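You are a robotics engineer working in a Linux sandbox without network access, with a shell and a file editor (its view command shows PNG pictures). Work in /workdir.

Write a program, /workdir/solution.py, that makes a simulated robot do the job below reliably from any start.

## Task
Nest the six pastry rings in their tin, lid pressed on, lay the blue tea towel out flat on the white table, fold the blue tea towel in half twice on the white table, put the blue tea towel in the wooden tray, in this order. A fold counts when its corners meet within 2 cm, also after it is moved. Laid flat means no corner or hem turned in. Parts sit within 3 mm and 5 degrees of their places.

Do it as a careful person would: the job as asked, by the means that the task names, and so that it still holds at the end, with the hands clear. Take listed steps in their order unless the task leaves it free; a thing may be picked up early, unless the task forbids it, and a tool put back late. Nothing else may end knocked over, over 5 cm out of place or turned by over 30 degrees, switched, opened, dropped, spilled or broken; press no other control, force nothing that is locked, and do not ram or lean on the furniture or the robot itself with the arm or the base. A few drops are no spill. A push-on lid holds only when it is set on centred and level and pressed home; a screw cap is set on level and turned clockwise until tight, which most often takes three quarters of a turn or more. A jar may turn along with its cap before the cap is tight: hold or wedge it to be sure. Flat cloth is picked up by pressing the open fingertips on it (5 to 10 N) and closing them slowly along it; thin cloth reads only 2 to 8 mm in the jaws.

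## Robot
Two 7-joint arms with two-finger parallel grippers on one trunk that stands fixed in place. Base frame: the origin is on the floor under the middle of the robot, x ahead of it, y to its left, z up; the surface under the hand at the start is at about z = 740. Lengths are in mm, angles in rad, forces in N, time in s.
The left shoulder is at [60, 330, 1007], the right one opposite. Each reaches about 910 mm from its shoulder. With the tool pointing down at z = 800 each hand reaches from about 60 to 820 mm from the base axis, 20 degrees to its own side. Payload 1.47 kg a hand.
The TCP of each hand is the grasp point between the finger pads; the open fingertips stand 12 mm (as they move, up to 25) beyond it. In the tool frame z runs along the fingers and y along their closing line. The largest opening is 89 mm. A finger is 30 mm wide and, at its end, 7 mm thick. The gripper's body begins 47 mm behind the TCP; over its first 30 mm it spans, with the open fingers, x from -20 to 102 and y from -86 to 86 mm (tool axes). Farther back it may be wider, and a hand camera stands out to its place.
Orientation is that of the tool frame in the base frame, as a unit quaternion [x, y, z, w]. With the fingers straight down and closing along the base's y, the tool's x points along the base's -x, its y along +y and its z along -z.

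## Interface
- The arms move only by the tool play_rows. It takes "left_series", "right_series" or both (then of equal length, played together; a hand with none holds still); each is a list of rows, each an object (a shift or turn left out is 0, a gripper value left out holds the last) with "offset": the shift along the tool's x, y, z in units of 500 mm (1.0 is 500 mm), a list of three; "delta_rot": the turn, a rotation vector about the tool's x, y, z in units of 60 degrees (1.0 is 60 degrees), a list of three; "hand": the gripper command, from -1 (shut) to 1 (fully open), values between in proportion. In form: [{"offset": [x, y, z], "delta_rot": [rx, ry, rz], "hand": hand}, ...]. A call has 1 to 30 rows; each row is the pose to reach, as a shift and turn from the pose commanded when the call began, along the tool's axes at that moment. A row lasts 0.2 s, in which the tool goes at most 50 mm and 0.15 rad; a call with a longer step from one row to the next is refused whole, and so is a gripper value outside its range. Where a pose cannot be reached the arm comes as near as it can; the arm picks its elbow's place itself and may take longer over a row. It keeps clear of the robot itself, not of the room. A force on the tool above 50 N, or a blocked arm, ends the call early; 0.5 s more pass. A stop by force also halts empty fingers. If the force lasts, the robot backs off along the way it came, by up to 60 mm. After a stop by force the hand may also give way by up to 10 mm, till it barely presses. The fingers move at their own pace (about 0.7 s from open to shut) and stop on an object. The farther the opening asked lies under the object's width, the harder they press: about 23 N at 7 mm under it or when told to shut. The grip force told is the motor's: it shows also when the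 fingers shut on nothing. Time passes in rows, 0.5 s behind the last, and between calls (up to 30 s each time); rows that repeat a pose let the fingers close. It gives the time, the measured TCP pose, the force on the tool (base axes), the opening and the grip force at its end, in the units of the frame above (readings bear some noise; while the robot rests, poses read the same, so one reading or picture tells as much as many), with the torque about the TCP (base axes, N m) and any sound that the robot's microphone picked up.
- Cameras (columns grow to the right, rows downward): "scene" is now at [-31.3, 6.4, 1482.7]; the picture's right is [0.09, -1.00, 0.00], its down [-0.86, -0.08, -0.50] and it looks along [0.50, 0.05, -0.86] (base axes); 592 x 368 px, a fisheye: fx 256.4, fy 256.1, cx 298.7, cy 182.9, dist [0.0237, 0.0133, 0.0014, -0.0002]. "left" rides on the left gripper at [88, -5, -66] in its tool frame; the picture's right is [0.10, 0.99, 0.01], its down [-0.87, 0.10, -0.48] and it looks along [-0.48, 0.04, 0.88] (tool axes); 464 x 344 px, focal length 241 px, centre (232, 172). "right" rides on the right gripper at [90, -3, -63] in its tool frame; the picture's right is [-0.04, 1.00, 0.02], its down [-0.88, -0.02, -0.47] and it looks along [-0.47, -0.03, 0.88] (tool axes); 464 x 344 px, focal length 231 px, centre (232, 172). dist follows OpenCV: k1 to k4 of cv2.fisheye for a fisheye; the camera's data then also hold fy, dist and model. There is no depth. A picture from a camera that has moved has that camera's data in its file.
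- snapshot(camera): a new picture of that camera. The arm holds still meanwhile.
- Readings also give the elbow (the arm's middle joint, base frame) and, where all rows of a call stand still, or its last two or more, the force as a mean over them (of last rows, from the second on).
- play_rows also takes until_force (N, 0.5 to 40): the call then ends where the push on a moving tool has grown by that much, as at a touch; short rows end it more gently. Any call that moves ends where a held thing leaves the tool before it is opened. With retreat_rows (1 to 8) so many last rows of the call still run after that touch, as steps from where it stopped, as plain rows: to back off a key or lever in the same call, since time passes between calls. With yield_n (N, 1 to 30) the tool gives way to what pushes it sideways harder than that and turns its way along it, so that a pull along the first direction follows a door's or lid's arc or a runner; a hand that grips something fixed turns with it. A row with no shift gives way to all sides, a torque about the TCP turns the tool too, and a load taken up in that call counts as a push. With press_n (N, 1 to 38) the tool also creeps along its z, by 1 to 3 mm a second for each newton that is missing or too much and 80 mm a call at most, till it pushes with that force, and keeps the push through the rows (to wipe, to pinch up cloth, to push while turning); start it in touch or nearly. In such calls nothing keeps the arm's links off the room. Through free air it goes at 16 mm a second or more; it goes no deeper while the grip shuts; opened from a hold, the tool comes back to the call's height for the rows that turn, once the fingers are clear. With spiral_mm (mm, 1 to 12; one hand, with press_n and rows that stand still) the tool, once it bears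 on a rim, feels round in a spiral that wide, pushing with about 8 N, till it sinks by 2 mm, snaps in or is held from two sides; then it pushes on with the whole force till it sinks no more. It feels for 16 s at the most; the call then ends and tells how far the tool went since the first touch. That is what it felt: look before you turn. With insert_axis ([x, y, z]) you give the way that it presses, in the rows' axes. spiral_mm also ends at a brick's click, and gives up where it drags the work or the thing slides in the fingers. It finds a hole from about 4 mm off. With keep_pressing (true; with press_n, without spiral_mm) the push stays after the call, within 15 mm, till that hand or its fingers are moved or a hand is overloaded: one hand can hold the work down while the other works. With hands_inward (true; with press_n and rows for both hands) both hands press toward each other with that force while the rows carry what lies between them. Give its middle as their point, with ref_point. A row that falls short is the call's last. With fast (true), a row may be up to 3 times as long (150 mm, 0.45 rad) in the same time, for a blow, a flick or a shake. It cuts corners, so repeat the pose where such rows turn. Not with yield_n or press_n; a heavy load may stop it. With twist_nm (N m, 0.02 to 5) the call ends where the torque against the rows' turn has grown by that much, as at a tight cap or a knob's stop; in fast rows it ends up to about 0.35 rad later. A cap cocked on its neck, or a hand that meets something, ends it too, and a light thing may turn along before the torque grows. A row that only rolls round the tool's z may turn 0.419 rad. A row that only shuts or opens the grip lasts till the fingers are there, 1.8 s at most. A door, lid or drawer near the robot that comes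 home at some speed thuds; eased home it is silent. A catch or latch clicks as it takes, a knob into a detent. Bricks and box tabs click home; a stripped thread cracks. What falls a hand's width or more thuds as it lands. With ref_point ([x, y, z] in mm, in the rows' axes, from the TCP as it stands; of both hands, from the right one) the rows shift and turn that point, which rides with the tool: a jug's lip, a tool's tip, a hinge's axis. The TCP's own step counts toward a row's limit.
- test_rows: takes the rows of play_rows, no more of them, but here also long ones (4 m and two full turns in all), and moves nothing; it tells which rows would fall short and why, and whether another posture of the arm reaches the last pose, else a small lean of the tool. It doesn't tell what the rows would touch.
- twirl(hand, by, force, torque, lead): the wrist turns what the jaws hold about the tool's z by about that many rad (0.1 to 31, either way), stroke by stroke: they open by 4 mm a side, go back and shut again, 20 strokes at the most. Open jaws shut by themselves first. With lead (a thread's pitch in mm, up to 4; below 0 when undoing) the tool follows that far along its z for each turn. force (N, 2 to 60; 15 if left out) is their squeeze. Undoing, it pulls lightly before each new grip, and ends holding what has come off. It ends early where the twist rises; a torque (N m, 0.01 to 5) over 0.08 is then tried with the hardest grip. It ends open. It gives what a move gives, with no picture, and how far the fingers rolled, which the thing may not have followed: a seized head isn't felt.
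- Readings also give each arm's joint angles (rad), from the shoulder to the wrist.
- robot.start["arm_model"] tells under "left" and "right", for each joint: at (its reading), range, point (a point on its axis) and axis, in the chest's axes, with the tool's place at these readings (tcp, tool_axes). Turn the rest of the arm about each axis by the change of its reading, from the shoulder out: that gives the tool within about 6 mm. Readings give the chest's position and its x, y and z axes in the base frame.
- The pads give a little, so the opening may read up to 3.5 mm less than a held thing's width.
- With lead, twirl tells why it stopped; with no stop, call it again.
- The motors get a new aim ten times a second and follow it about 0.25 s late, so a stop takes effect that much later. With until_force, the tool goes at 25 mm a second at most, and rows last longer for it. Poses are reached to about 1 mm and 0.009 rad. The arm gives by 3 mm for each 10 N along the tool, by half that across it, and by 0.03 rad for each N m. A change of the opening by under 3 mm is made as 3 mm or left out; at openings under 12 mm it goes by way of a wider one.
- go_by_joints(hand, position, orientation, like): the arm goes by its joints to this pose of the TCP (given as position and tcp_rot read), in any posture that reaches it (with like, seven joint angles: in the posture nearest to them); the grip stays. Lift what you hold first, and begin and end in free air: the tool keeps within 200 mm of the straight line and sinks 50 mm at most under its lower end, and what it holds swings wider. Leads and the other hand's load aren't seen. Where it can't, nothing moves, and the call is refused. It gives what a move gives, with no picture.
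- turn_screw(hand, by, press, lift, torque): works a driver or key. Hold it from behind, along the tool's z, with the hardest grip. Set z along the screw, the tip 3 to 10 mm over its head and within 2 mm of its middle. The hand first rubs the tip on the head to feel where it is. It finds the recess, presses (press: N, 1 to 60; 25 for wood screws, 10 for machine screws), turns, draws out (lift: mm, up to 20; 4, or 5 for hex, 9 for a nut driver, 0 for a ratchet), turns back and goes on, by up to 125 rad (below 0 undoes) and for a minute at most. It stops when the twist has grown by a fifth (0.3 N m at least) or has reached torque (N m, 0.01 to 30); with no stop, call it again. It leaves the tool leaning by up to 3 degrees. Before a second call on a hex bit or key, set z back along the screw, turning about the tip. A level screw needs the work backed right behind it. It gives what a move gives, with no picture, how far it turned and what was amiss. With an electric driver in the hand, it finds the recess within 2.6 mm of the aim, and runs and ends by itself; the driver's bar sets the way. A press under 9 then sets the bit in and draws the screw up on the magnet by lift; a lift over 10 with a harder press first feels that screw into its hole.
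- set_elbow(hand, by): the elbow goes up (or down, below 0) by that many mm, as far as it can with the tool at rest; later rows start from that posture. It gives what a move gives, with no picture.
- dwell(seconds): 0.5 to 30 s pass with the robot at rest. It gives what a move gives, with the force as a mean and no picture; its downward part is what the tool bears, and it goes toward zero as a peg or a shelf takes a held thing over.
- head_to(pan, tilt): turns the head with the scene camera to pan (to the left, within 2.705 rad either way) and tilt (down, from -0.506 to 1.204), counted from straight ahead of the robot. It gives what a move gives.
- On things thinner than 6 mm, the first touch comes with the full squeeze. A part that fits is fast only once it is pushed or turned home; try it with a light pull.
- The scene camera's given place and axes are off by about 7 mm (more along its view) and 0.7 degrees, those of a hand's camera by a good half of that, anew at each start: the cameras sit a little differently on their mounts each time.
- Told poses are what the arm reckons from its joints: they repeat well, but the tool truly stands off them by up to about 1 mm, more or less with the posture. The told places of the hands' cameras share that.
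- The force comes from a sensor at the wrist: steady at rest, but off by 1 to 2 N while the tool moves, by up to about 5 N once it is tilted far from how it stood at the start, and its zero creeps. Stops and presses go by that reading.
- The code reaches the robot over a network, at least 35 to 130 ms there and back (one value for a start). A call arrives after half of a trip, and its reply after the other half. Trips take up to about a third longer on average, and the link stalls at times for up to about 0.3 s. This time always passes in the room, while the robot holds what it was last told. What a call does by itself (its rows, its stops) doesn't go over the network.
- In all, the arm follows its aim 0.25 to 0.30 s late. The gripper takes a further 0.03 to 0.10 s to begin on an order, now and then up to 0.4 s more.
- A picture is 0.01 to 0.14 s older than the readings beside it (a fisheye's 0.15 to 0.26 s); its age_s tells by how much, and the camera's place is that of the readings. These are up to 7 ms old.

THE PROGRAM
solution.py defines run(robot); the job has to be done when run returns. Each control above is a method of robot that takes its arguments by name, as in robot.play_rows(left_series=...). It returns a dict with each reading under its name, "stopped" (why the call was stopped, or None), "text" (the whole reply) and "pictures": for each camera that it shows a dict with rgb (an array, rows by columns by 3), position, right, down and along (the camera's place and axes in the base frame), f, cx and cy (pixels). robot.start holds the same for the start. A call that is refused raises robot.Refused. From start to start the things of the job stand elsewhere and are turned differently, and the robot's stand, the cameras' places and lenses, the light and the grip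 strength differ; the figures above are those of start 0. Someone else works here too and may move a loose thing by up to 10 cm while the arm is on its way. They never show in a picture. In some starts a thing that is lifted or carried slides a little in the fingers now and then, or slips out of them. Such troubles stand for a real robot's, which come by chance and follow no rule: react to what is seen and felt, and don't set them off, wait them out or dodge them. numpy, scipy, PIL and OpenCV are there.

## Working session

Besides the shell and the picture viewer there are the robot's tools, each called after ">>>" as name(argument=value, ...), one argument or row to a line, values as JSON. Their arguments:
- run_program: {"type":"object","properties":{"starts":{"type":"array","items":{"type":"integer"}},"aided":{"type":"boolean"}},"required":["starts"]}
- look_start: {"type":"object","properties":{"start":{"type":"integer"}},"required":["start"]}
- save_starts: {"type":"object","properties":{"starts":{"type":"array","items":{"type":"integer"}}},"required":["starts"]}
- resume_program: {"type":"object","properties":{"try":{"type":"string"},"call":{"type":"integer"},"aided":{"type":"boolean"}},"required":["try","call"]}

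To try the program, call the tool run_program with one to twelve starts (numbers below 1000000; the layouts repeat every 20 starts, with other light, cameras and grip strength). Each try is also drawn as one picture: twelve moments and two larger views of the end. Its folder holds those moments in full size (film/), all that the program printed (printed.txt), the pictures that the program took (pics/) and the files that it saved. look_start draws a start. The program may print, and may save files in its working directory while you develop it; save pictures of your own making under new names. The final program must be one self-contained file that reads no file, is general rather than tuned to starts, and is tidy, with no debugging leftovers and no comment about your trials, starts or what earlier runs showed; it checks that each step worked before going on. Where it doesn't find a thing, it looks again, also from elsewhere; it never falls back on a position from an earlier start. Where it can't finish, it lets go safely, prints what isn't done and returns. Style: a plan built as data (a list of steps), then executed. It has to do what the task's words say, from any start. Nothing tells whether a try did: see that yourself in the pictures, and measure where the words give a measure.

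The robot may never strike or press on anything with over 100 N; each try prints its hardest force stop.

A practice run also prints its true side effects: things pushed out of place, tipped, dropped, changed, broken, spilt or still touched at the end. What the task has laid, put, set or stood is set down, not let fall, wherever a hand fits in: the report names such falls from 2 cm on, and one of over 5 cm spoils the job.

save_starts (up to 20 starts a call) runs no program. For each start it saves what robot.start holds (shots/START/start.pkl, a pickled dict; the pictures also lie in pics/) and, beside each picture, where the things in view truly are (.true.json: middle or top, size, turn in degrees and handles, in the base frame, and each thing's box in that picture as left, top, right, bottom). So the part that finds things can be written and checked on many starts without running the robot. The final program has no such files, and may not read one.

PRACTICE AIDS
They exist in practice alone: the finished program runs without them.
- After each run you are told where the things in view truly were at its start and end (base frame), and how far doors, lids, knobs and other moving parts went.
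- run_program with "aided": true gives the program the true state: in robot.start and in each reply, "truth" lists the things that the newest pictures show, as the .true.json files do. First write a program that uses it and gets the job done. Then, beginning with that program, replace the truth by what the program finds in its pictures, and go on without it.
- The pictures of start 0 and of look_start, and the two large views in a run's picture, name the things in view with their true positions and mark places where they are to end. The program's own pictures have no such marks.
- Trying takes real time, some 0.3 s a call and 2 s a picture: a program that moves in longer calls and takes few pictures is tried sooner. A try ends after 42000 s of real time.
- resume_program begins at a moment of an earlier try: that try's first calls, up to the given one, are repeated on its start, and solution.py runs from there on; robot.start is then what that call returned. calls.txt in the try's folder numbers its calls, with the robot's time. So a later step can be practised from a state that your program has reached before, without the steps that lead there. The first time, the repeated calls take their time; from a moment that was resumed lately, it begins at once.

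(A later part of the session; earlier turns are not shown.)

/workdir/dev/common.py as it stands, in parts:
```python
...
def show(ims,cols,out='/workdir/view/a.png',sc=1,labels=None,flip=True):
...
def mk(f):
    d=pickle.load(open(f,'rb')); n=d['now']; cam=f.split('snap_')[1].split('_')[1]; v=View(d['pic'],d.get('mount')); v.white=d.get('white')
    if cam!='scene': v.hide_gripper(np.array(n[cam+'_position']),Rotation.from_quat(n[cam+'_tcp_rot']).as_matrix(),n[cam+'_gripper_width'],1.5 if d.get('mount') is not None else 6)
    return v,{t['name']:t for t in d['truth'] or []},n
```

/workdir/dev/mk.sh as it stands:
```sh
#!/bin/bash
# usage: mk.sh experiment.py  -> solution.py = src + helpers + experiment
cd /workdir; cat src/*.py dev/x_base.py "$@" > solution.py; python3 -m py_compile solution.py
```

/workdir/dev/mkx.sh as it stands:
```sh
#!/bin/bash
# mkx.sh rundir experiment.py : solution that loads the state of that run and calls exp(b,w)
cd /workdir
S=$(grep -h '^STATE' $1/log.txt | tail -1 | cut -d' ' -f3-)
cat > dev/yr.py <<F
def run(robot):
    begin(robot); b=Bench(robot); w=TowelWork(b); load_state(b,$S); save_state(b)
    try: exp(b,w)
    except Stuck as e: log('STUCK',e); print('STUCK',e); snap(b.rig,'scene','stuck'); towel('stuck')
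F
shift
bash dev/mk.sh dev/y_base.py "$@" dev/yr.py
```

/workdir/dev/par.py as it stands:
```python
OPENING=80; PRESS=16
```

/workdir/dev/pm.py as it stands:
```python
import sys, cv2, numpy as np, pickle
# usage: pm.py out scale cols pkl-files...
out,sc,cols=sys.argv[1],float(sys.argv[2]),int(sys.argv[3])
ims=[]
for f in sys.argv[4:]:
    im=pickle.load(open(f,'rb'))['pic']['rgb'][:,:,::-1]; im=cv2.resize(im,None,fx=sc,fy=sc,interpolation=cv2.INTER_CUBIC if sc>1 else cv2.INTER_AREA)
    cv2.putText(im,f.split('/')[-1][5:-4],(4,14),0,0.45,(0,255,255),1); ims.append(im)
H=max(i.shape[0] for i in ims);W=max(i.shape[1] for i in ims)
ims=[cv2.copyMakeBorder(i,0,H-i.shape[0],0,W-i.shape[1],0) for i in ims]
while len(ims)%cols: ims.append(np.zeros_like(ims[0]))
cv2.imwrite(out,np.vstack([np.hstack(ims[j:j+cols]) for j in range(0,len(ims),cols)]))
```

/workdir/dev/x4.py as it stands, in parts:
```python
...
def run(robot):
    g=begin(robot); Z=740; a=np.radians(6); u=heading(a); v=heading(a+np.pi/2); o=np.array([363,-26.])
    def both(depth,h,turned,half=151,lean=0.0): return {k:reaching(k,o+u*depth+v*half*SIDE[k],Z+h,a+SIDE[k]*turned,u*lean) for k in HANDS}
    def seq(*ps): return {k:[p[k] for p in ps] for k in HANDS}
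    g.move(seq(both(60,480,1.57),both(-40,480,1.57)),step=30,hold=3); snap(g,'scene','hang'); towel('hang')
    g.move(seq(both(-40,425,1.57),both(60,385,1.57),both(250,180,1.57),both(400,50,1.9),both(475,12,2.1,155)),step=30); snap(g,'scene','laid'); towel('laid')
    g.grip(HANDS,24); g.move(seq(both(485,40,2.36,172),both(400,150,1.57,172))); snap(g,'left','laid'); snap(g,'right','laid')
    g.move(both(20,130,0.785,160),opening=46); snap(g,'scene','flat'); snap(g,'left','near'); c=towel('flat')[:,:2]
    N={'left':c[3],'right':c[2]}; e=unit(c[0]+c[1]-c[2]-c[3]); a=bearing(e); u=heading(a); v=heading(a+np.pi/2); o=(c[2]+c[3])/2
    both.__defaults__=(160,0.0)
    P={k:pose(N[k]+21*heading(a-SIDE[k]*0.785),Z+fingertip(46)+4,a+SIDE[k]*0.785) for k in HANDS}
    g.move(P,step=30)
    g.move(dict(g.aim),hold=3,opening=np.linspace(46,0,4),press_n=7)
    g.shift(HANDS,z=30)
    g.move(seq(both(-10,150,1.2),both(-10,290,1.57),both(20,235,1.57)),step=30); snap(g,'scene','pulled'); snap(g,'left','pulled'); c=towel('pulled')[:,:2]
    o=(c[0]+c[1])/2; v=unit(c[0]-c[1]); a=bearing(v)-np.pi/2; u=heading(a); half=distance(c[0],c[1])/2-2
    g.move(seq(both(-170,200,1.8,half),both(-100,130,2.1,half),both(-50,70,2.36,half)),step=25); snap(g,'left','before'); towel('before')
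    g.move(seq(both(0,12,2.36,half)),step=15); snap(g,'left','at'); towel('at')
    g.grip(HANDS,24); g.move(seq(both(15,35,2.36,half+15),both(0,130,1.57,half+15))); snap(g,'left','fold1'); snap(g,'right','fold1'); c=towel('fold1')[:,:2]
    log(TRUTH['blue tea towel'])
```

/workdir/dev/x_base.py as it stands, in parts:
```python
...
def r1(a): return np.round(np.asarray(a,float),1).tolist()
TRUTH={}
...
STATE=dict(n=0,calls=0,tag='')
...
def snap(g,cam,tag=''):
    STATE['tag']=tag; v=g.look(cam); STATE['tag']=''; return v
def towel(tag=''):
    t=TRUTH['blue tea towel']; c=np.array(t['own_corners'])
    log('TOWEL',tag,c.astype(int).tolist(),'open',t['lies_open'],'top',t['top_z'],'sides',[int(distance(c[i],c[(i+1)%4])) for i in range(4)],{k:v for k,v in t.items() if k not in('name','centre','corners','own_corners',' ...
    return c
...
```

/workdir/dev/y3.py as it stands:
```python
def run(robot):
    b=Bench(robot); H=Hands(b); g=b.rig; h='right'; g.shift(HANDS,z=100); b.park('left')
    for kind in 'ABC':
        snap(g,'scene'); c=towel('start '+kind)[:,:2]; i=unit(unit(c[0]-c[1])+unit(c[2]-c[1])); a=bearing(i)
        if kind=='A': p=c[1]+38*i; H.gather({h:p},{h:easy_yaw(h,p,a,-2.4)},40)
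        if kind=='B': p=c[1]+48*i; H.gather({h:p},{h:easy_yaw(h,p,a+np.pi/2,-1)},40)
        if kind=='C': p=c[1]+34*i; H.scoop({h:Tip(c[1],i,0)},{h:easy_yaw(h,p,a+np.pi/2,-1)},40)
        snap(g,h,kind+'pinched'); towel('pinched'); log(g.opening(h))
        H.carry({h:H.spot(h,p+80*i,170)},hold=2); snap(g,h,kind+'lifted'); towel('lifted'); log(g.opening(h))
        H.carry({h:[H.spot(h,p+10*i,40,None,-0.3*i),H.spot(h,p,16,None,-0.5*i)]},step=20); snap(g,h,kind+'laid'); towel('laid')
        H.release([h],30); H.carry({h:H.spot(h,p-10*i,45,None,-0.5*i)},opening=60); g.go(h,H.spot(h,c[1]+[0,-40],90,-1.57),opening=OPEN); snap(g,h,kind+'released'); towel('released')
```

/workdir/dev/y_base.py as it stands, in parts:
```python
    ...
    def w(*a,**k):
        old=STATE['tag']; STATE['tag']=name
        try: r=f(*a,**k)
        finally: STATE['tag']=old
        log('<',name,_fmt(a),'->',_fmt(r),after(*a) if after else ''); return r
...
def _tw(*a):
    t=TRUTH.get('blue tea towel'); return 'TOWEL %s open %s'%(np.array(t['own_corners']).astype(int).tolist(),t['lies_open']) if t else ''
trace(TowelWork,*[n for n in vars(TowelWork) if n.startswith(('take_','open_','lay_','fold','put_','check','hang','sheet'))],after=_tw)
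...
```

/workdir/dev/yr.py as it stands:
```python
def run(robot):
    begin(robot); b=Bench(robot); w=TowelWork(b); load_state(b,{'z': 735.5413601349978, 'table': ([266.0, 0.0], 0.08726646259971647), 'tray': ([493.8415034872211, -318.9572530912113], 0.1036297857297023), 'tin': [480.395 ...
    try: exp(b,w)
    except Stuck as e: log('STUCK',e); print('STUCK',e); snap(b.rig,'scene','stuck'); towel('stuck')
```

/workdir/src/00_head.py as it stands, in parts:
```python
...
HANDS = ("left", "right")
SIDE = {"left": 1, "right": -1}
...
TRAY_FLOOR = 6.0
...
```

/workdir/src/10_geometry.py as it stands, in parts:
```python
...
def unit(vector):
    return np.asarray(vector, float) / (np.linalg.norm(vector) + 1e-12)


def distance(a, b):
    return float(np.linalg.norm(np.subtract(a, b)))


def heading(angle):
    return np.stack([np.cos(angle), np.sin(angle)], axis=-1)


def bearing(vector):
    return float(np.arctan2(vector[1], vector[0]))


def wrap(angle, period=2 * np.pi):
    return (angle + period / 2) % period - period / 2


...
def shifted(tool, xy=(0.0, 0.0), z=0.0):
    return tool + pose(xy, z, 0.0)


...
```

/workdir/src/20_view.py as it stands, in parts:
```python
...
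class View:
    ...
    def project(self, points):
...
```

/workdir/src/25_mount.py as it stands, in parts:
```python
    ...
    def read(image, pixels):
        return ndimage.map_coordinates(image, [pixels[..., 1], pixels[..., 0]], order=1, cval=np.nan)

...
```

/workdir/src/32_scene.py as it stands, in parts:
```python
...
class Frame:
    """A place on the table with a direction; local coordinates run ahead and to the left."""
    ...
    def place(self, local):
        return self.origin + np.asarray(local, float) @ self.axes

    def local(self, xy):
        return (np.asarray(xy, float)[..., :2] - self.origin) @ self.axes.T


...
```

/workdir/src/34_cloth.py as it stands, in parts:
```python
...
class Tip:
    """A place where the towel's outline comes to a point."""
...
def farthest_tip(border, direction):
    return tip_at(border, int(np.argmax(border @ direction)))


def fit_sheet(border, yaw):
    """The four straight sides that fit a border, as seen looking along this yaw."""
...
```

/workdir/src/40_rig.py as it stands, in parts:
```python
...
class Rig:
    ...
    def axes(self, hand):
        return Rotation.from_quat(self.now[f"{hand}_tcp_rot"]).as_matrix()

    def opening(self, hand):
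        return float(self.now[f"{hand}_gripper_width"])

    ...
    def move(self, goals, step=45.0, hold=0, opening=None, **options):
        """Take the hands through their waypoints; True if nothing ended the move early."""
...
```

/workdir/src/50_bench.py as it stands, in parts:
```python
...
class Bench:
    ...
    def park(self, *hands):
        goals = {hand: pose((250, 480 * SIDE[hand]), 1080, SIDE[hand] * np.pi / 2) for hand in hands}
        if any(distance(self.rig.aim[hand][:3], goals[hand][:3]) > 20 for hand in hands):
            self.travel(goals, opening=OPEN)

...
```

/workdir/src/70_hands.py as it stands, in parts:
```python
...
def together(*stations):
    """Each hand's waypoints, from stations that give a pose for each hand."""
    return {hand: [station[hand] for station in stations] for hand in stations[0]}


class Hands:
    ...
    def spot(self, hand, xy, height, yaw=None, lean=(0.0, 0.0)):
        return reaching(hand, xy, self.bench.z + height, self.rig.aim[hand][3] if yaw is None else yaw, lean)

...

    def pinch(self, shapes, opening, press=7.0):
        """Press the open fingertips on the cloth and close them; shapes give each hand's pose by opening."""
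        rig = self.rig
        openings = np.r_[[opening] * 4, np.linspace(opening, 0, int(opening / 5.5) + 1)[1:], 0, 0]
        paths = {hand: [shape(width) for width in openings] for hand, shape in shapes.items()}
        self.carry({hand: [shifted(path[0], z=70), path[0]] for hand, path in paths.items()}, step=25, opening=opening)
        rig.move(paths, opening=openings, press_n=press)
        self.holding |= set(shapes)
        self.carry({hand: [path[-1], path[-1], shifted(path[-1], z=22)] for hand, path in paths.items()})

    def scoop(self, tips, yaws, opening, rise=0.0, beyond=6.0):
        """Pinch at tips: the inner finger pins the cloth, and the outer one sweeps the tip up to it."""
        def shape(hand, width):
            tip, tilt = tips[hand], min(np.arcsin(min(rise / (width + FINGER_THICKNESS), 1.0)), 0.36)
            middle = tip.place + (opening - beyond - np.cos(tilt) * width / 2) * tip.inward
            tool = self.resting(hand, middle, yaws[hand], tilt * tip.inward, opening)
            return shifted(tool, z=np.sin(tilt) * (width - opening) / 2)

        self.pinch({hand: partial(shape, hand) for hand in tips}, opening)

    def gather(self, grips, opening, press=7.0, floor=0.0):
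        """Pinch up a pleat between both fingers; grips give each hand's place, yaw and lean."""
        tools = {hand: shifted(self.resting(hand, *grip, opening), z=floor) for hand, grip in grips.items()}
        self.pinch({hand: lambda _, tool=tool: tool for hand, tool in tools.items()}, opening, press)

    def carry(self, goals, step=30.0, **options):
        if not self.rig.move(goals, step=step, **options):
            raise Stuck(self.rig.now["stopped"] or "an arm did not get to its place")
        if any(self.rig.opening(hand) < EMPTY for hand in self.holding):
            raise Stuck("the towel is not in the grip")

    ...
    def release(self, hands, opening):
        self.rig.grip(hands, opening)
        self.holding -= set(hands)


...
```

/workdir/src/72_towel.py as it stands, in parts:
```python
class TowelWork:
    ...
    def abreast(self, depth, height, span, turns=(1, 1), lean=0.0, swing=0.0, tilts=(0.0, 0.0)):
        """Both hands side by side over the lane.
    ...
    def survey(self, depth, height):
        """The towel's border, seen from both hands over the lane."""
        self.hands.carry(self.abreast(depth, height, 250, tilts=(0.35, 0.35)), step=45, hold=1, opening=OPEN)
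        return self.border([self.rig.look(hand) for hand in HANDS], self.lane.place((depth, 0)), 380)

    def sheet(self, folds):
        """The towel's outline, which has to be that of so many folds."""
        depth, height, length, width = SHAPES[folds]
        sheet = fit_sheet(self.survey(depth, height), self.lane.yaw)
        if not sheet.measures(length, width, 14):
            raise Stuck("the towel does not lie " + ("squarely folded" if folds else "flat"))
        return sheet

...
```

View /workdir/view/a.png

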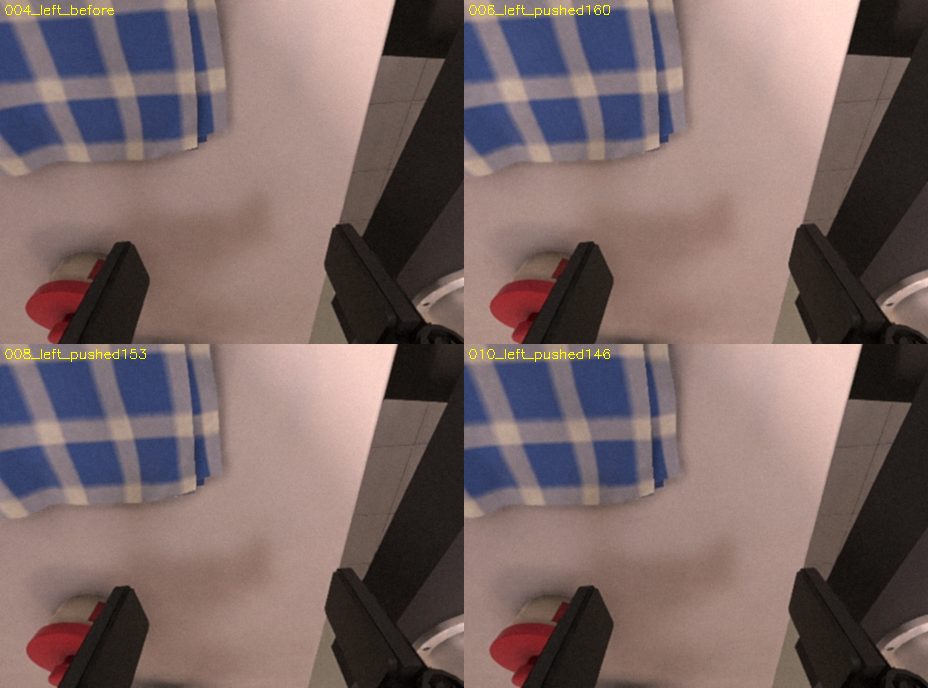

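```bash
cd /workdir && cat > dev/z4.py <<'E'
def gaps(c): return [int(distance(c[i],c[j])) for i in range(4) for j in range(i)]
def exp(b,w):
    rig,hands,lane=b.rig,w.hands,w.lane
    def rep(tag,cams=('right',)):
        vs=[snap(rig,cam,tag) for cam in cams]; c=towel(tag+' call %d'%STATE['calls']); print(tag,max(gaps(c)),np.c_[lane.local(c),c[:,2]-b.z].round().astype(int).tolist(),[rig.opening(h) for h in HANDS]); return vs
    c=w.sheet(1).corners
    edge=Frame(c[3],bearing(c[2]-c[3])); width=distance(c[2],c[3])
    swing=wrap(edge.yaw-np.pi/2-lane.yaw); turns=(3,1); INS=17
    tips={'left':Tip(edge.place((width-INS,0)),-edge.axes[1],np.pi),'right':Tip(edge.place((INS,0)),-edge.axes[1],np.pi)}
    depth=lane.local(c)[:,0].mean()
    hands.carry(together(*[w.abreast(depth,150,290,turns,swing=part*swing) for part in (0.5,1)]),step=45)
    hands.scoop(tips,{h:lane.yaw+swing+SIDE[h]*t*np.pi/2 for h,t in zip(HANDS,turns)},W,rise=4)
    rep('scooped',HANDS)
    held=partial(w.abreast,span=width-2*INS-3,turns=turns)
    hands.carry(together(held(depth,200,swing=swing),*[held(depth,325,swing=p*swing) for p in (1,.8,.6,.4,.2,0)]),step=25)
    rep('hung',('scene',))
    hands.carry(together(held(-45,325),held(-45,240),held(40,215),held(255,125)),step=25)
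    vs=rep('trailed',HANDS)
    def lower(vs):
        border=w.border(vs,lane.place((100,0)),220)
        t={h:farthest_tip(border,(-1,SIDE[h]*0.6)@lane.axes) for h in HANDS}; print('  seen',[r1(lane.local(x.place)) for x in t.values()])
        return t
    lower(vs)
    def line():
        tc=np.array(TRUTH['blue tea towel']['own_corners']); low=tc[np.argsort(tc[:,2])[:2]].mean(0)[:2]
        return Frame(low+width/2*lane.axes[1],lane.yaw)
    def st(f,ahead,h,lean): return {hd:hands.spot(hd,f.place((ahead,SIDE[hd]*(width/2-INS-1.5))),h,f.yaw+SIDE[hd]*t*np.pi/2,lean*f.axes[0]) for hd,t in zip(HANDS,turns)}
    f=line(); hands.carry(together(st(f,150,120,0.1),st(f,100,85,0.3),st(f,65,50,0.4)),step=15,hold=1)
    lower(rep('near',HANDS)); f=line()
    hands.carry(st(f,W-6,20,0.6),step=10,hold=1); rep('down')
    hands.release(HANDS,30); hands.carry(st(f,W-36,55,0.6),opening=60); hands.carry(st(f,20,130,0))
    rep('released',HANDS)
    print(w.sheet(2))
E
echo "W=50" > dev/par.py; bash dev/mkx.sh runs/036_start18 dev/par.py dev/z4.py
```

```text
(no output)
```

>>> resume_program(
  try="036_start18",
  call=230,
  aided=true,
)

```text
start 18: the program ran to its end; ended at 454 s after 16 calls; force stops 0; side effects: blue towel is still touched; picture: runs/042_start18/film.png
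truly, at the start (base frame, mm): smallest pastry ring middle [310.0, -44.0, 751.0], turned -99.0 degrees; very small pastry ring middle [329.0, 131.0, 751.0], turned 17.0 degrees; small pastry ring middle [437.0, 146.0, 751.0], turned 47.0 degrees; medium pastry ring middle [330.0, -190.0, 751.0], turned 147.0 degrees; large pastry ring middle [439.0, 352.0, 751.0], turned 87.0 degrees; largest pastry ring middle [398.0, -156.0, 751.0], turned -87.0 degrees; tin lid middle [359.0, 225.0, 750.0], turned -43.0 degrees; blue tea towel middle [511.0, 3.0, 760.0], its own corners [[584.0, 110.0, 737.0], [604.0, 17.0, 737.0], [400.0, -78.0, 737.0], [583.0, 41.0, 769.0]], 18% lying open; white table top [577.0, 393.0, 736.0], turned -85.0 degrees; linen tray top [497.0, -326.0, 742.0], turned -84.0 degrees; green t-shirt middle [452.0, 563.0, 764.0], its own corners (two of the hem, then the upper outer ends) [[509.0, 510.0, 738.0], [417.0, 539.0, 737.0], [510.0, 628.0, 737.0], [497.0, 584.0, 772.0]], the middle of its top edge [486.0, 591.0, 765.0], 22% lying open; ring tin middle [480.0, 278.0, 755.0], turned -102.0 degrees; wooden tray middle [497.0, -326.0, 751.0], turned -84.0 degrees
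truly, at the end (base frame, mm): tin lid middle [483.0, 278.0, 780.0], turned -42.0 degrees; blue tea towel middle [343.0, 224.0, 744.0], its own corners [[342.0, 161.0, 788.0], [476.0, 51.0, 757.0], [240.0, 103.0, 673.0], [229.0, 305.0, 747.0]], 40% lying open; white table top [577.0, 393.0, 736.0], turned -85.0 degrees; linen tray top [497.0, -326.0, 742.0], turned -84.0 degrees; ring tin middle [483.0, 278.0, 755.0], turned -102.0 degrees; green t-shirt middle [452.0, 563.0, 764.0], its own corners (two of the hem, then the upper outer ends) [[509.0, 510.0, 738.0], [417.0, 539.0, 737.0], [510.0, 628.0, 737.0], [497.0, 584.0, 772.0]], the middle of its top edge [486.0, 591.0, 765.0], 22% lying open
scooped 290 [[91, 124, 20], [83, -153, 2], [88, -165, 3], [96, 125, 15]] [2.0, 3.3]
hung 342 [[205, -112, 326], [168, -106, 31], [174, 0, 4], [272, 117, 104]] [2.0, 3.3]
trailed 418 [[254, -112, 126], [36, -154, 22], [-38, 97, -90], [91, 197, 7]] [2.0, 3.3]
  seen [[3.8, 70.4], [30.9, -160.8]]
STUCK an arm did not get to its place
```

```bash
cd /workdir && D=$(ls -d runs/*|tail -1); python3 dev/pm.py view/a.png 0.6 4 $(ls $D/snap_*.pkl | tail -n +3); grep -E "REACH|!" $D/log.txt | cut -c1-200
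```

```text
  ! clearance 23 slack 26
  ! clearance 25 slack 129
  ! clearance 25 slack 87
  #15 play 29  t=453 real 49.3  REACH lbow: [-113.0, 441.0, 1222.2]
```

View /workdir/view/a.png

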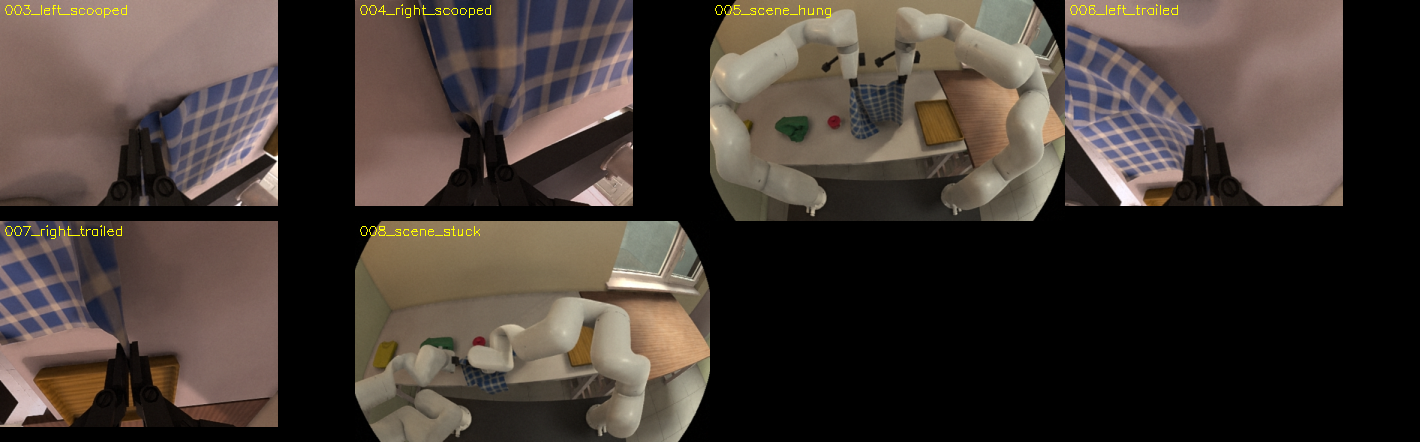

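```bash
cd /workdir && sed -i "s/    rep('hung',('scene',))/    rep('hung',('scene',))\n    if np.sort(np.array(TRUTH['blue tea towel']['own_corners'])[:,2])[2]<b.z+280: return/; s/held(255,125)/held(305-W,125)/" dev/z4.py && echo "W=76" > dev/par.py; bash dev/mkx.sh runs/036_start18 dev/par.py dev/z4.py
```

```text
(no output)
```

>>> resume_program(
  try="036_start18",
  call=230,
  aided=true,
)

```text
start 18: the program ran to its end; ended at 454 s after 22 calls; force stops 0; side effects: blue towel is still touched; picture: runs/043_start18/film.png
truly, at the start (base frame, mm): smallest pastry ring middle [310.0, -44.0, 751.0], turned -99.0 degrees; very small pastry ring middle [329.0, 131.0, 751.0], turned 17.0 degrees; small pastry ring middle [437.0, 146.0, 751.0], turned 47.0 degrees; medium pastry ring middle [330.0, -190.0, 751.0], turned 147.0 degrees; large pastry ring middle [439.0, 352.0, 751.0], turned 87.0 degrees; largest pastry ring middle [398.0, -156.0, 751.0], turned -87.0 degrees; tin lid middle [359.0, 225.0, 750.0], turned -43.0 degrees; blue tea towel middle [511.0, 3.0, 760.0], its own corners [[584.0, 110.0, 737.0], [604.0, 17.0, 737.0], [400.0, -78.0, 737.0], [583.0, 41.0, 769.0]], 18% lying open; white table top [577.0, 393.0, 736.0], turned -85.0 degrees; linen tray top [497.0, -326.0, 742.0], turned -84.0 degrees; green t-shirt middle [452.0, 563.0, 764.0], its own corners (two of the hem, then the upper outer ends) [[509.0, 510.0, 738.0], [417.0, 539.0, 737.0], [510.0, 628.0, 737.0], [497.0, 584.0, 772.0]], the middle of its top edge [486.0, 591.0, 765.0], 22% lying open; ring tin middle [480.0, 278.0, 755.0], turned -102.0 degrees; wooden tray middle [497.0, -326.0, 751.0], turned -84.0 degrees
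truly, at the end (base frame, mm): tin lid middle [483.0, 278.0, 780.0], turned -42.0 degrees; blue tea towel middle [383.0, 19.0, 744.0], its own corners [[338.0, -95.0, 744.0], [334.0, -106.0, 752.0], [308.0, -97.0, 739.0], [342.0, -74.0, 756.0]], 27% lying open; white table top [577.0, 393.0, 736.0], turned -85.0 degrees; linen tray top [497.0, -326.0, 742.0], turned -84.0 degrees; ring tin middle [483.0, 278.0, 755.0], turned -102.0 degrees; wooden tray middle [497.0, -326.0, 751.0], turned -84.0 degrees
scooped 273 [[91, 95, 15], [84, -164, 2], [89, -175, 3], [98, 97, 21]] [6.9, 4.3]
hung 296 [[204, -112, 327], [193, -103, 61], [200, -94, 36], [205, -103, 332]] [5.9, 4.3]
trailed 237 [[228, -112, 127], [56, -113, 16], [30, -101, 2], [229, -103, 132]] [5.9, 4.3]
  seen [[22.7, 115.2], [36.3, -111.0]]
near 90 [[106, -103, 51], [59, -113, 16], [33, -102, 2], [104, -94, 57]] [5.9, 4.3]
  seen [[24.5, 109.9], [31.2, -108.3]]
down 81 [[113, -102, 20], [59, -113, 16], [33, -102, 2], [110, -94, 26]] [4.3, 4.3]
STUCK an arm did not get to its place
```

```bash
cd /workdir && D=$(ls -d runs/*|tail -1); python3 dev/pm.py view/a.png 0.6 4 $(ls $D/snap_*.pkl | tail -n +3); grep -E "REACH|!" $D/log.txt | cut -c1-200
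```

```text
  ! clearance 23 slack 26
  ! clearance 24 slack 129
  ! clearance 25 slack 202
  ! clearance 25 slack 390
  ! clearance 25 slack 400
  ! clearance 25 slack 414
  #21 play 2  t=453 real 5.1  REACH elbow: [-34.9, 204.1, 1259.1]
```

View /workdir/view/a.png

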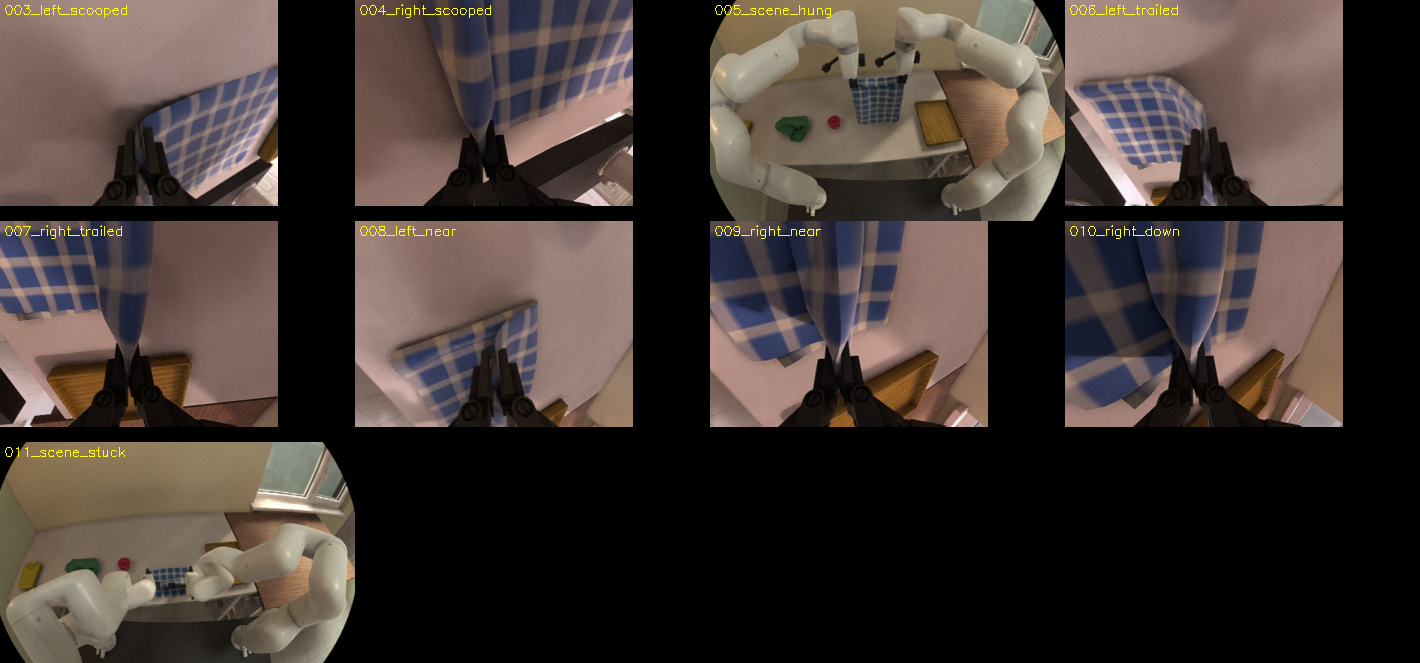

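```bash
cd /workdir && grep -A1 REACH runs/043_start18/log.txt | tail -1 | cut -c1-250; cat > dev/z5.py <<'E'
def gaps(c): return [int(distance(c[i],c[j])) for i in range(4) for j in range(i)]
def exp(b,w):
    rig,hands,lane=b.rig,w.hands,w.lane
    def rep(tag,cams=('right',)):
        vs=[snap(rig,cam,tag) for cam in cams]; c=towel(tag+' call %d'%STATE['calls']); print(tag,max(gaps(c)),np.c_[lane.local(c),c[:,2]-b.z].round().astype(int).tolist(),rig.opening('right')); return vs
    c=fit_sheet(w.survey(160,150),lane.yaw).corners
    ahead=unit(c[1]+c[2]-c[0]-c[3]); yaw=bearing(ahead)-np.pi/2
    tip=Tip(c[1]+(c[2]-c[1])*FRAC,-ahead,np.pi)
    side=lane.yaw+1.5*np.pi
    rig.move({'left':hands.spot('left',c[2]-110*heading(side)-20*ahead,80,side,0.5*heading(side))})
    rep('before',('left',))
    hands.scoop({'right':tip},{'right':yaw},W,rise=RISE); rep('scooped',HANDS)
    b.park('left')
    hands.carry({'right':[hands.spot('right',tip.place-60*ahead,110),hands.spot('right',tip.place-100*ahead,185)]},step=20); rep('hung',('right','scene'))
    tray=b.tray
    def over(d,h,lean=0): return hands.spot('right',tray.place((0,d)),TRAY_FLOOR+h,tray.yaw,lean*tray.axes[1])
    def over(d,h,lean=0): return hands.spot('right',tray.place((0,-d)),TRAY_FLOOR+h,tray.yaw-np.pi,-lean*tray.axes[1])
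    hands.carry({'right':[over(-90,180),over(-90,145),over(-40,110),over(20,50,-0.4),over(55,18,-0.7)]},step=20); rep('down')
    hands.release(['right'],30); hands.carry({'right':[over(80,50,-0.7),over(60,130)]}); rep('released')
E
echo "W=45;RISE=4;FRAC=0.55" > dev/par.py; bash dev/mkx.sh runs/036_start18 dev/par.py dev/z5.py
```

```text
left hand out of reach, approached as far as the arm can: row 2 (row 2: the arm would meet the robot's body; short by 22.0 mm and 0.0 rad)
```

>>> resume_program(
  try="039_start18",
  call=245,
  aided=true,
)

```text
start 18: the program ran to its end; ended at 492 s after 19 calls; force stops 0; side effects: none; picture: runs/044_start18/film.png
truly, at the start (base frame, mm): smallest pastry ring middle [310.0, -44.0, 751.0], turned -99.0 degrees; very small pastry ring middle [329.0, 131.0, 751.0], turned 17.0 degrees; small pastry ring middle [437.0, 146.0, 751.0], turned 47.0 degrees; medium pastry ring middle [330.0, -190.0, 751.0], turned 147.0 degrees; large pastry ring middle [439.0, 352.0, 751.0], turned 87.0 degrees; largest pastry ring middle [398.0, -156.0, 751.0], turned -87.0 degrees; tin lid middle [359.0, 225.0, 750.0], turned -43.0 degrees; blue tea towel middle [511.0, 3.0, 760.0], its own corners [[584.0, 110.0, 737.0], [604.0, 17.0, 737.0], [400.0, -78.0, 737.0], [583.0, 41.0, 769.0]], 18% lying open; white table top [577.0, 393.0, 736.0], turned -85.0 degrees; linen tray top [497.0, -326.0, 742.0], turned -84.0 degrees; green t-shirt middle [452.0, 563.0, 764.0], its own corners (two of the hem, then the upper outer ends) [[509.0, 510.0, 738.0], [417.0, 539.0, 737.0], [510.0, 628.0, 737.0], [497.0, 584.0, 772.0]], the middle of its top edge [486.0, 591.0, 765.0], 22% lying open; ring tin middle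 [480.0, 278.0, 755.0], turned -102.0 degrees; wooden tray middle [497.0, -326.0, 751.0], turned -84.0 degrees
truly, at the end (base frame, mm): tin lid middle [483.0, 278.0, 780.0], turned -42.0 degrees; blue tea towel middle [473.0, -238.0, 756.0], its own corners [[528.0, -220.0, 743.0], [573.0, -227.0, 743.0], [414.0, -50.0, 738.0], [431.0, -50.0, 737.0]], 33% lying open; white table top [577.0, 393.0, 736.0], turned -85.0 degrees; linen tray top [497.0, -326.0, 742.0], turned -84.0 degrees; wooden tray middle [497.0, -326.0, 751.0], turned -84.0 degrees; green t-shirt middle [452.0, 563.0, 764.0], its own corners (two of the hem, then the upper outer ends) [[509.0, 510.0, 738.0], [417.0, 539.0, 737.0], [510.0, 628.0, 737.0], [497.0, 584.0, 772.0]], the middle of its top edge [486.0, 591.0, 765.0], 22% lying open
before 26 [[116, 125, 1], [116, 121, 3], [93, 111, 4], [109, 119, 1]] 88.8
scooped 26 [[97, 123, 1], [98, 120, 4], [75, 109, 4], [91, 118, 1]] 12.5
hung 120 [[224, 11, 21], [188, 54, 38], [152, 105, 2], [170, 105, 1]] 11.9
down 237 [[242, -244, 7], [285, -255, 7], [143, -65, 2], [160, -66, 1]] 11.6
released 237 [[242, -244, 7], [286, -255, 7], [143, -65, 2], [160, -66, 1]] 29.7
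```

```bash
cd /workdir && D=$(ls -d runs/*|tail -1); python3 dev/pm.py view/a.png 0.6 4 $(ls $D/snap_*.pkl | tail -n +3); grep -E "REACH|!" $D/log.txt | cut -c1-200
```

```text
(no output)
```

View /workdir/view/a.png

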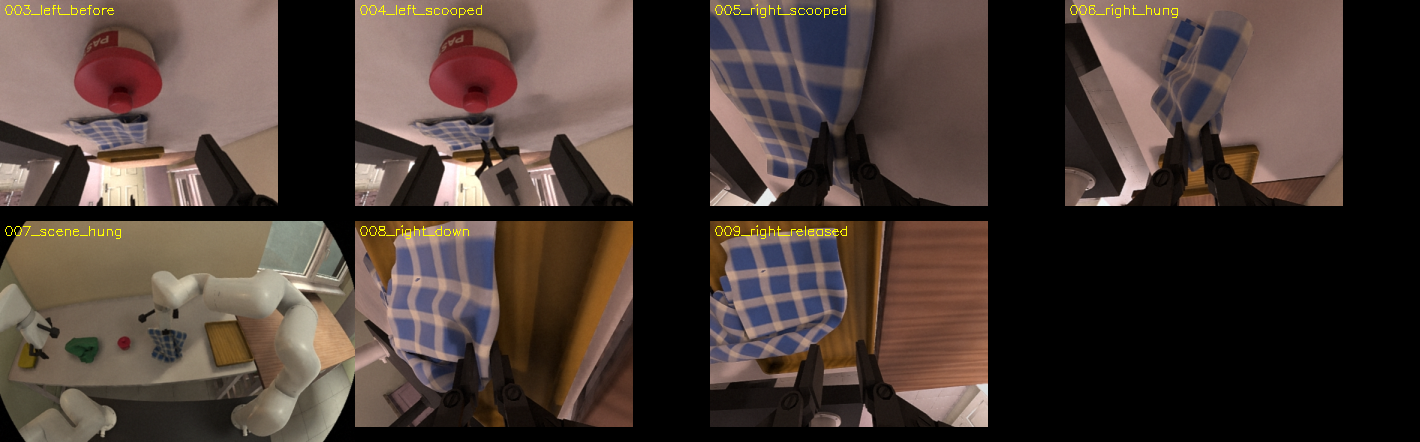

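```bash
cd /workdir && python3 - <<'E'
p='src/70_hands.py'; s=open(p).read()
s=s.replace('def pinch(self, shapes, opening, press=7.0):','def pinch(self, shapes, opening, shut=0.0):')
s=s.replace('press_n=press)','press_n=7)')
s=s.replace("np.linspace(opening, 0, int(opening / 5.5) + 1)[1:], 0, 0]","np.linspace(opening, shut, int(opening / 5.5) + 1)[1:], shut, shut]")
s=s.replace('def gather(self, grips, opening, press=7.0, floor=0.0):','def gather(self, grips, opening, floor=0.0):')
s=s.replace("for hand, tool in tools.items()}, opening, press)","for hand, tool in tools.items()}, opening)")
s=s.replace("rise=0.0, beyond=6.0):","rise=0.0, beyond=6.0, shut=0.0):").replace("for hand in tips}, opening)","for hand in tips}, opening, shut)")
s=s.replace("[path[-1], path[-1], shifted(path[-1], z=22)]","shifted(path[-1], z=22)")
open(p,'w').write(s)
p='dev/z4.py'; s=open(p).read()
s=s.replace("W,rise=4)","W,rise=RISE,shut=SHUT)").replace("held(305-W,125)","held(365-W,125)").replace("st(f,150,120,0.1),st(f,100,85,0.3),st(f,65,50,0.4)","st(f,150,100,0.1),st(f,110,75,0.2),st(f,W+10,45,0.3)").replace("0.6)","0.4)").replace("SIDE[h]*0.4)","SIDE[h]*0.6)")
open(p,'w').write(s)
E
echo "W=76;RISE=1.5;SHUT=5.5" > dev/par.py; bash dev/mkx.sh runs/036_start18 dev/par.py dev/z4.py; cat dev/lay.py | head -30
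```

```text
exec(open('/workdir/dev/common.py').read())
for i in range(20):
    s,t=shot(i); T=t['white table']; a=np.radians(T['yaw']+90); n=heading(a); l=heading(a+np.pi/2); f=np.array(T['top'][:2])@n-337.5
    R=[np.array(t[k]['centre'][:2]) for k in t if 'pastry' in k or 'lid' in k]; r=[t[k]['size'][0]/2 for k in t if 'pastry' in k or 'lid' in k]
    R2=R+[np.array(t['ring tin']['centre'][:2])]; r2=r+[35]
    gap=min(distance(R2[p],R2[q])-r2[p]-r2[q] for p in range(len(R2)) for q in range(p))
    tr=t.get('wooden tray'); 
    print(i,len(R),'front %.0f yaw %.0f depth %.0f..%.0f y %.0f..%.0f gap %.0f farL %.0f tin d%.0f y%.0f'%(f,np.degrees(a),min(p@n-f for p in R),max(p@n-f for p in R),min(p[1] for p in R),max(p[1] for p in R),gap,max(distance(p,SHOULDER['left']) for p in R),R2[-1]@n-f,R2[-1]@l), 'tray d%.0f y%.0f yaw%.0f R%.0f'%(np.array(tr['centre'][:2])@n-f,np.array(tr['centre'][:2])@l,wrap(tr['yaw']-T['yaw'],180),distance(tr['centre'][:2],SHOULDER['right'])) if tr else '', [k for k in t if not any(w in k for w in('ring','lid','towel','table','tray','shirt'))])
```

>>> resume_program(
  try="036_start18",
  call=230,
  aided=true,
)

```text
start 18: the program ran to its end; ended at 463 s after 28 calls; force stops 0; side effects: none; picture: runs/045_start18/film.png
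truly, at the start (base frame, mm): smallest pastry ring middle [310.0, -44.0, 751.0], turned -99.0 degrees; very small pastry ring middle [329.0, 131.0, 751.0], turned 17.0 degrees; small pastry ring middle [437.0, 146.0, 751.0], turned 47.0 degrees; medium pastry ring middle [330.0, -190.0, 751.0], turned 147.0 degrees; large pastry ring middle [439.0, 352.0, 751.0], turned 87.0 degrees; largest pastry ring middle [398.0, -156.0, 751.0], turned -87.0 degrees; tin lid middle [359.0, 225.0, 750.0], turned -43.0 degrees; blue tea towel middle [511.0, 3.0, 760.0], its own corners [[584.0, 110.0, 737.0], [604.0, 17.0, 737.0], [400.0, -78.0, 737.0], [583.0, 41.0, 769.0]], 18% lying open; white table top [577.0, 393.0, 736.0], turned -85.0 degrees; linen tray top [497.0, -326.0, 742.0], turned -84.0 degrees; green t-shirt middle [452.0, 563.0, 764.0], its own corners (two of the hem, then the upper outer ends) [[509.0, 510.0, 738.0], [417.0, 539.0, 737.0], [510.0, 628.0, 737.0], [497.0, 584.0, 772.0]], the middle of its top edge [486.0, 591.0, 765.0], 22% lying open; ring tin middle [480.0, 278.0, 755.0], turned -102.0 degrees; wooden tray middle [497.0, -326.0, 751.0], turned -84.0 degrees
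truly, at the end (base frame, mm): tin lid middle [483.0, 278.0, 780.0], turned -42.0 degrees; blue tea towel middle [441.0, 29.0, 744.0], its own corners [[403.0, -86.0, 742.0], [379.0, -99.0, 749.0], [356.0, -89.0, 738.0], [411.0, -69.0, 746.0]], 27% lying open; white table top [577.0, 393.0, 736.0], turned -85.0 degrees; linen tray top [497.0, -326.0, 742.0], turned -84.0 degrees; ring tin middle [483.0, 278.0, 755.0], turned -102.0 degrees; wooden tray middle [497.0, -326.0, 751.0], turned -84.0 degrees; green t-shirt middle [452.0, 563.0, 764.0], its own corners (two of the hem, then the upper outer ends) [[509.0, 510.0, 738.0], [417.0, 539.0, 737.0], [510.0, 628.0, 737.0], [497.0, 584.0, 772.0]], the middle of its top edge [486.0, 591.0, 765.0], 22% lying open
scooped 266 [[89, 102, 15], [84, -152, 2], [89, -164, 3], [100, 101, 17]] [5.6, 13.2]
hung 291 [[204, -113, 327], [189, -99, 61], [195, -91, 37], [205, -95, 328]] [5.3, 5.9]
trailed 245 [[287, -112, 126], [99, -110, 13], [77, -98, 1], [288, -95, 127]] [5.3, 5.9]
  seen [[74.6, 119.6], [84.6, -108.9]]
near 102 [[172, -100, 46], [104, -110, 12], [82, -98, 2], [173, -82, 47]] [5.3, 5.9]
  seen [[71.5, 114.7], [85.2, -94.3]]
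down 83 [[161, -100, 21], [104, -110, 13], [82, -98, 2], [162, -82, 22]] [5.3, 5.9]
released 59 [[129, -100, 6], [104, -110, 13], [82, -98, 2], [138, -83, 10]] [60.4, 60.1]
STUCK the towel does not lie squarely folded
```

```bash
cd /workdir && D=$(ls -d runs/*|tail -1); python3 dev/pm.py view/a.png 0.6 5 $(ls $D/snap_*.pkl | tail -n +3 | grep -v left); grep -A1 -E "REACH" $D/log.txt | cut -c1-200
```

```text
(no output)
```

View /workdir/view/a.png

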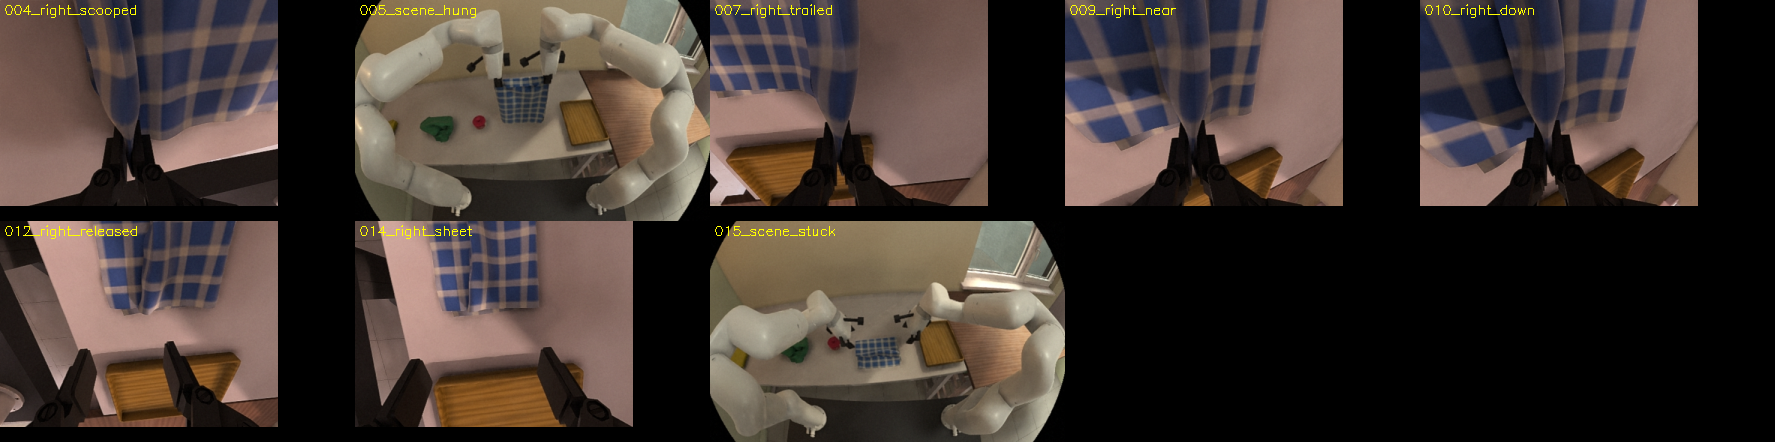

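```bash
cd /workdir && python3 - <<'E'
exec(open('/workdir/dev/common.py').read())
ims=[]
for f,k,r in (('045_start18/snap_002*',1,40),('045_start18/snap_005*',1,40),('045_start18/snap_007*',1,70),('045_start18/snap_010*',1,90),('045_start18/snap_014*',1,50),('045_start18/snap_006*',1,70)):
    v,t,n=mk(glob.glob('runs/'+f)[0]); c=np.array(t['blue tea towel']['own_corners']); p=v.project(c); x,y=p[k].astype(int)
    im=cv2.getRectSubPix(v.rgb,(2*r,2*r),(float(x),float(y))); im=np.clip(cv2.resize(im,(400,400),interpolation=cv2.INTER_CUBIC)*1.5,0,255).astype(np.uint8)
    for j,q in enumerate(p): cv2.putText(im,str(j),tuple(((q-[x,y])*200/r+200).astype(int).tolist()),0,0.5,(255,0,0),1)
    ims.append(im)
show(ims,3,flip=False)
E
```

```text
(no output)
```

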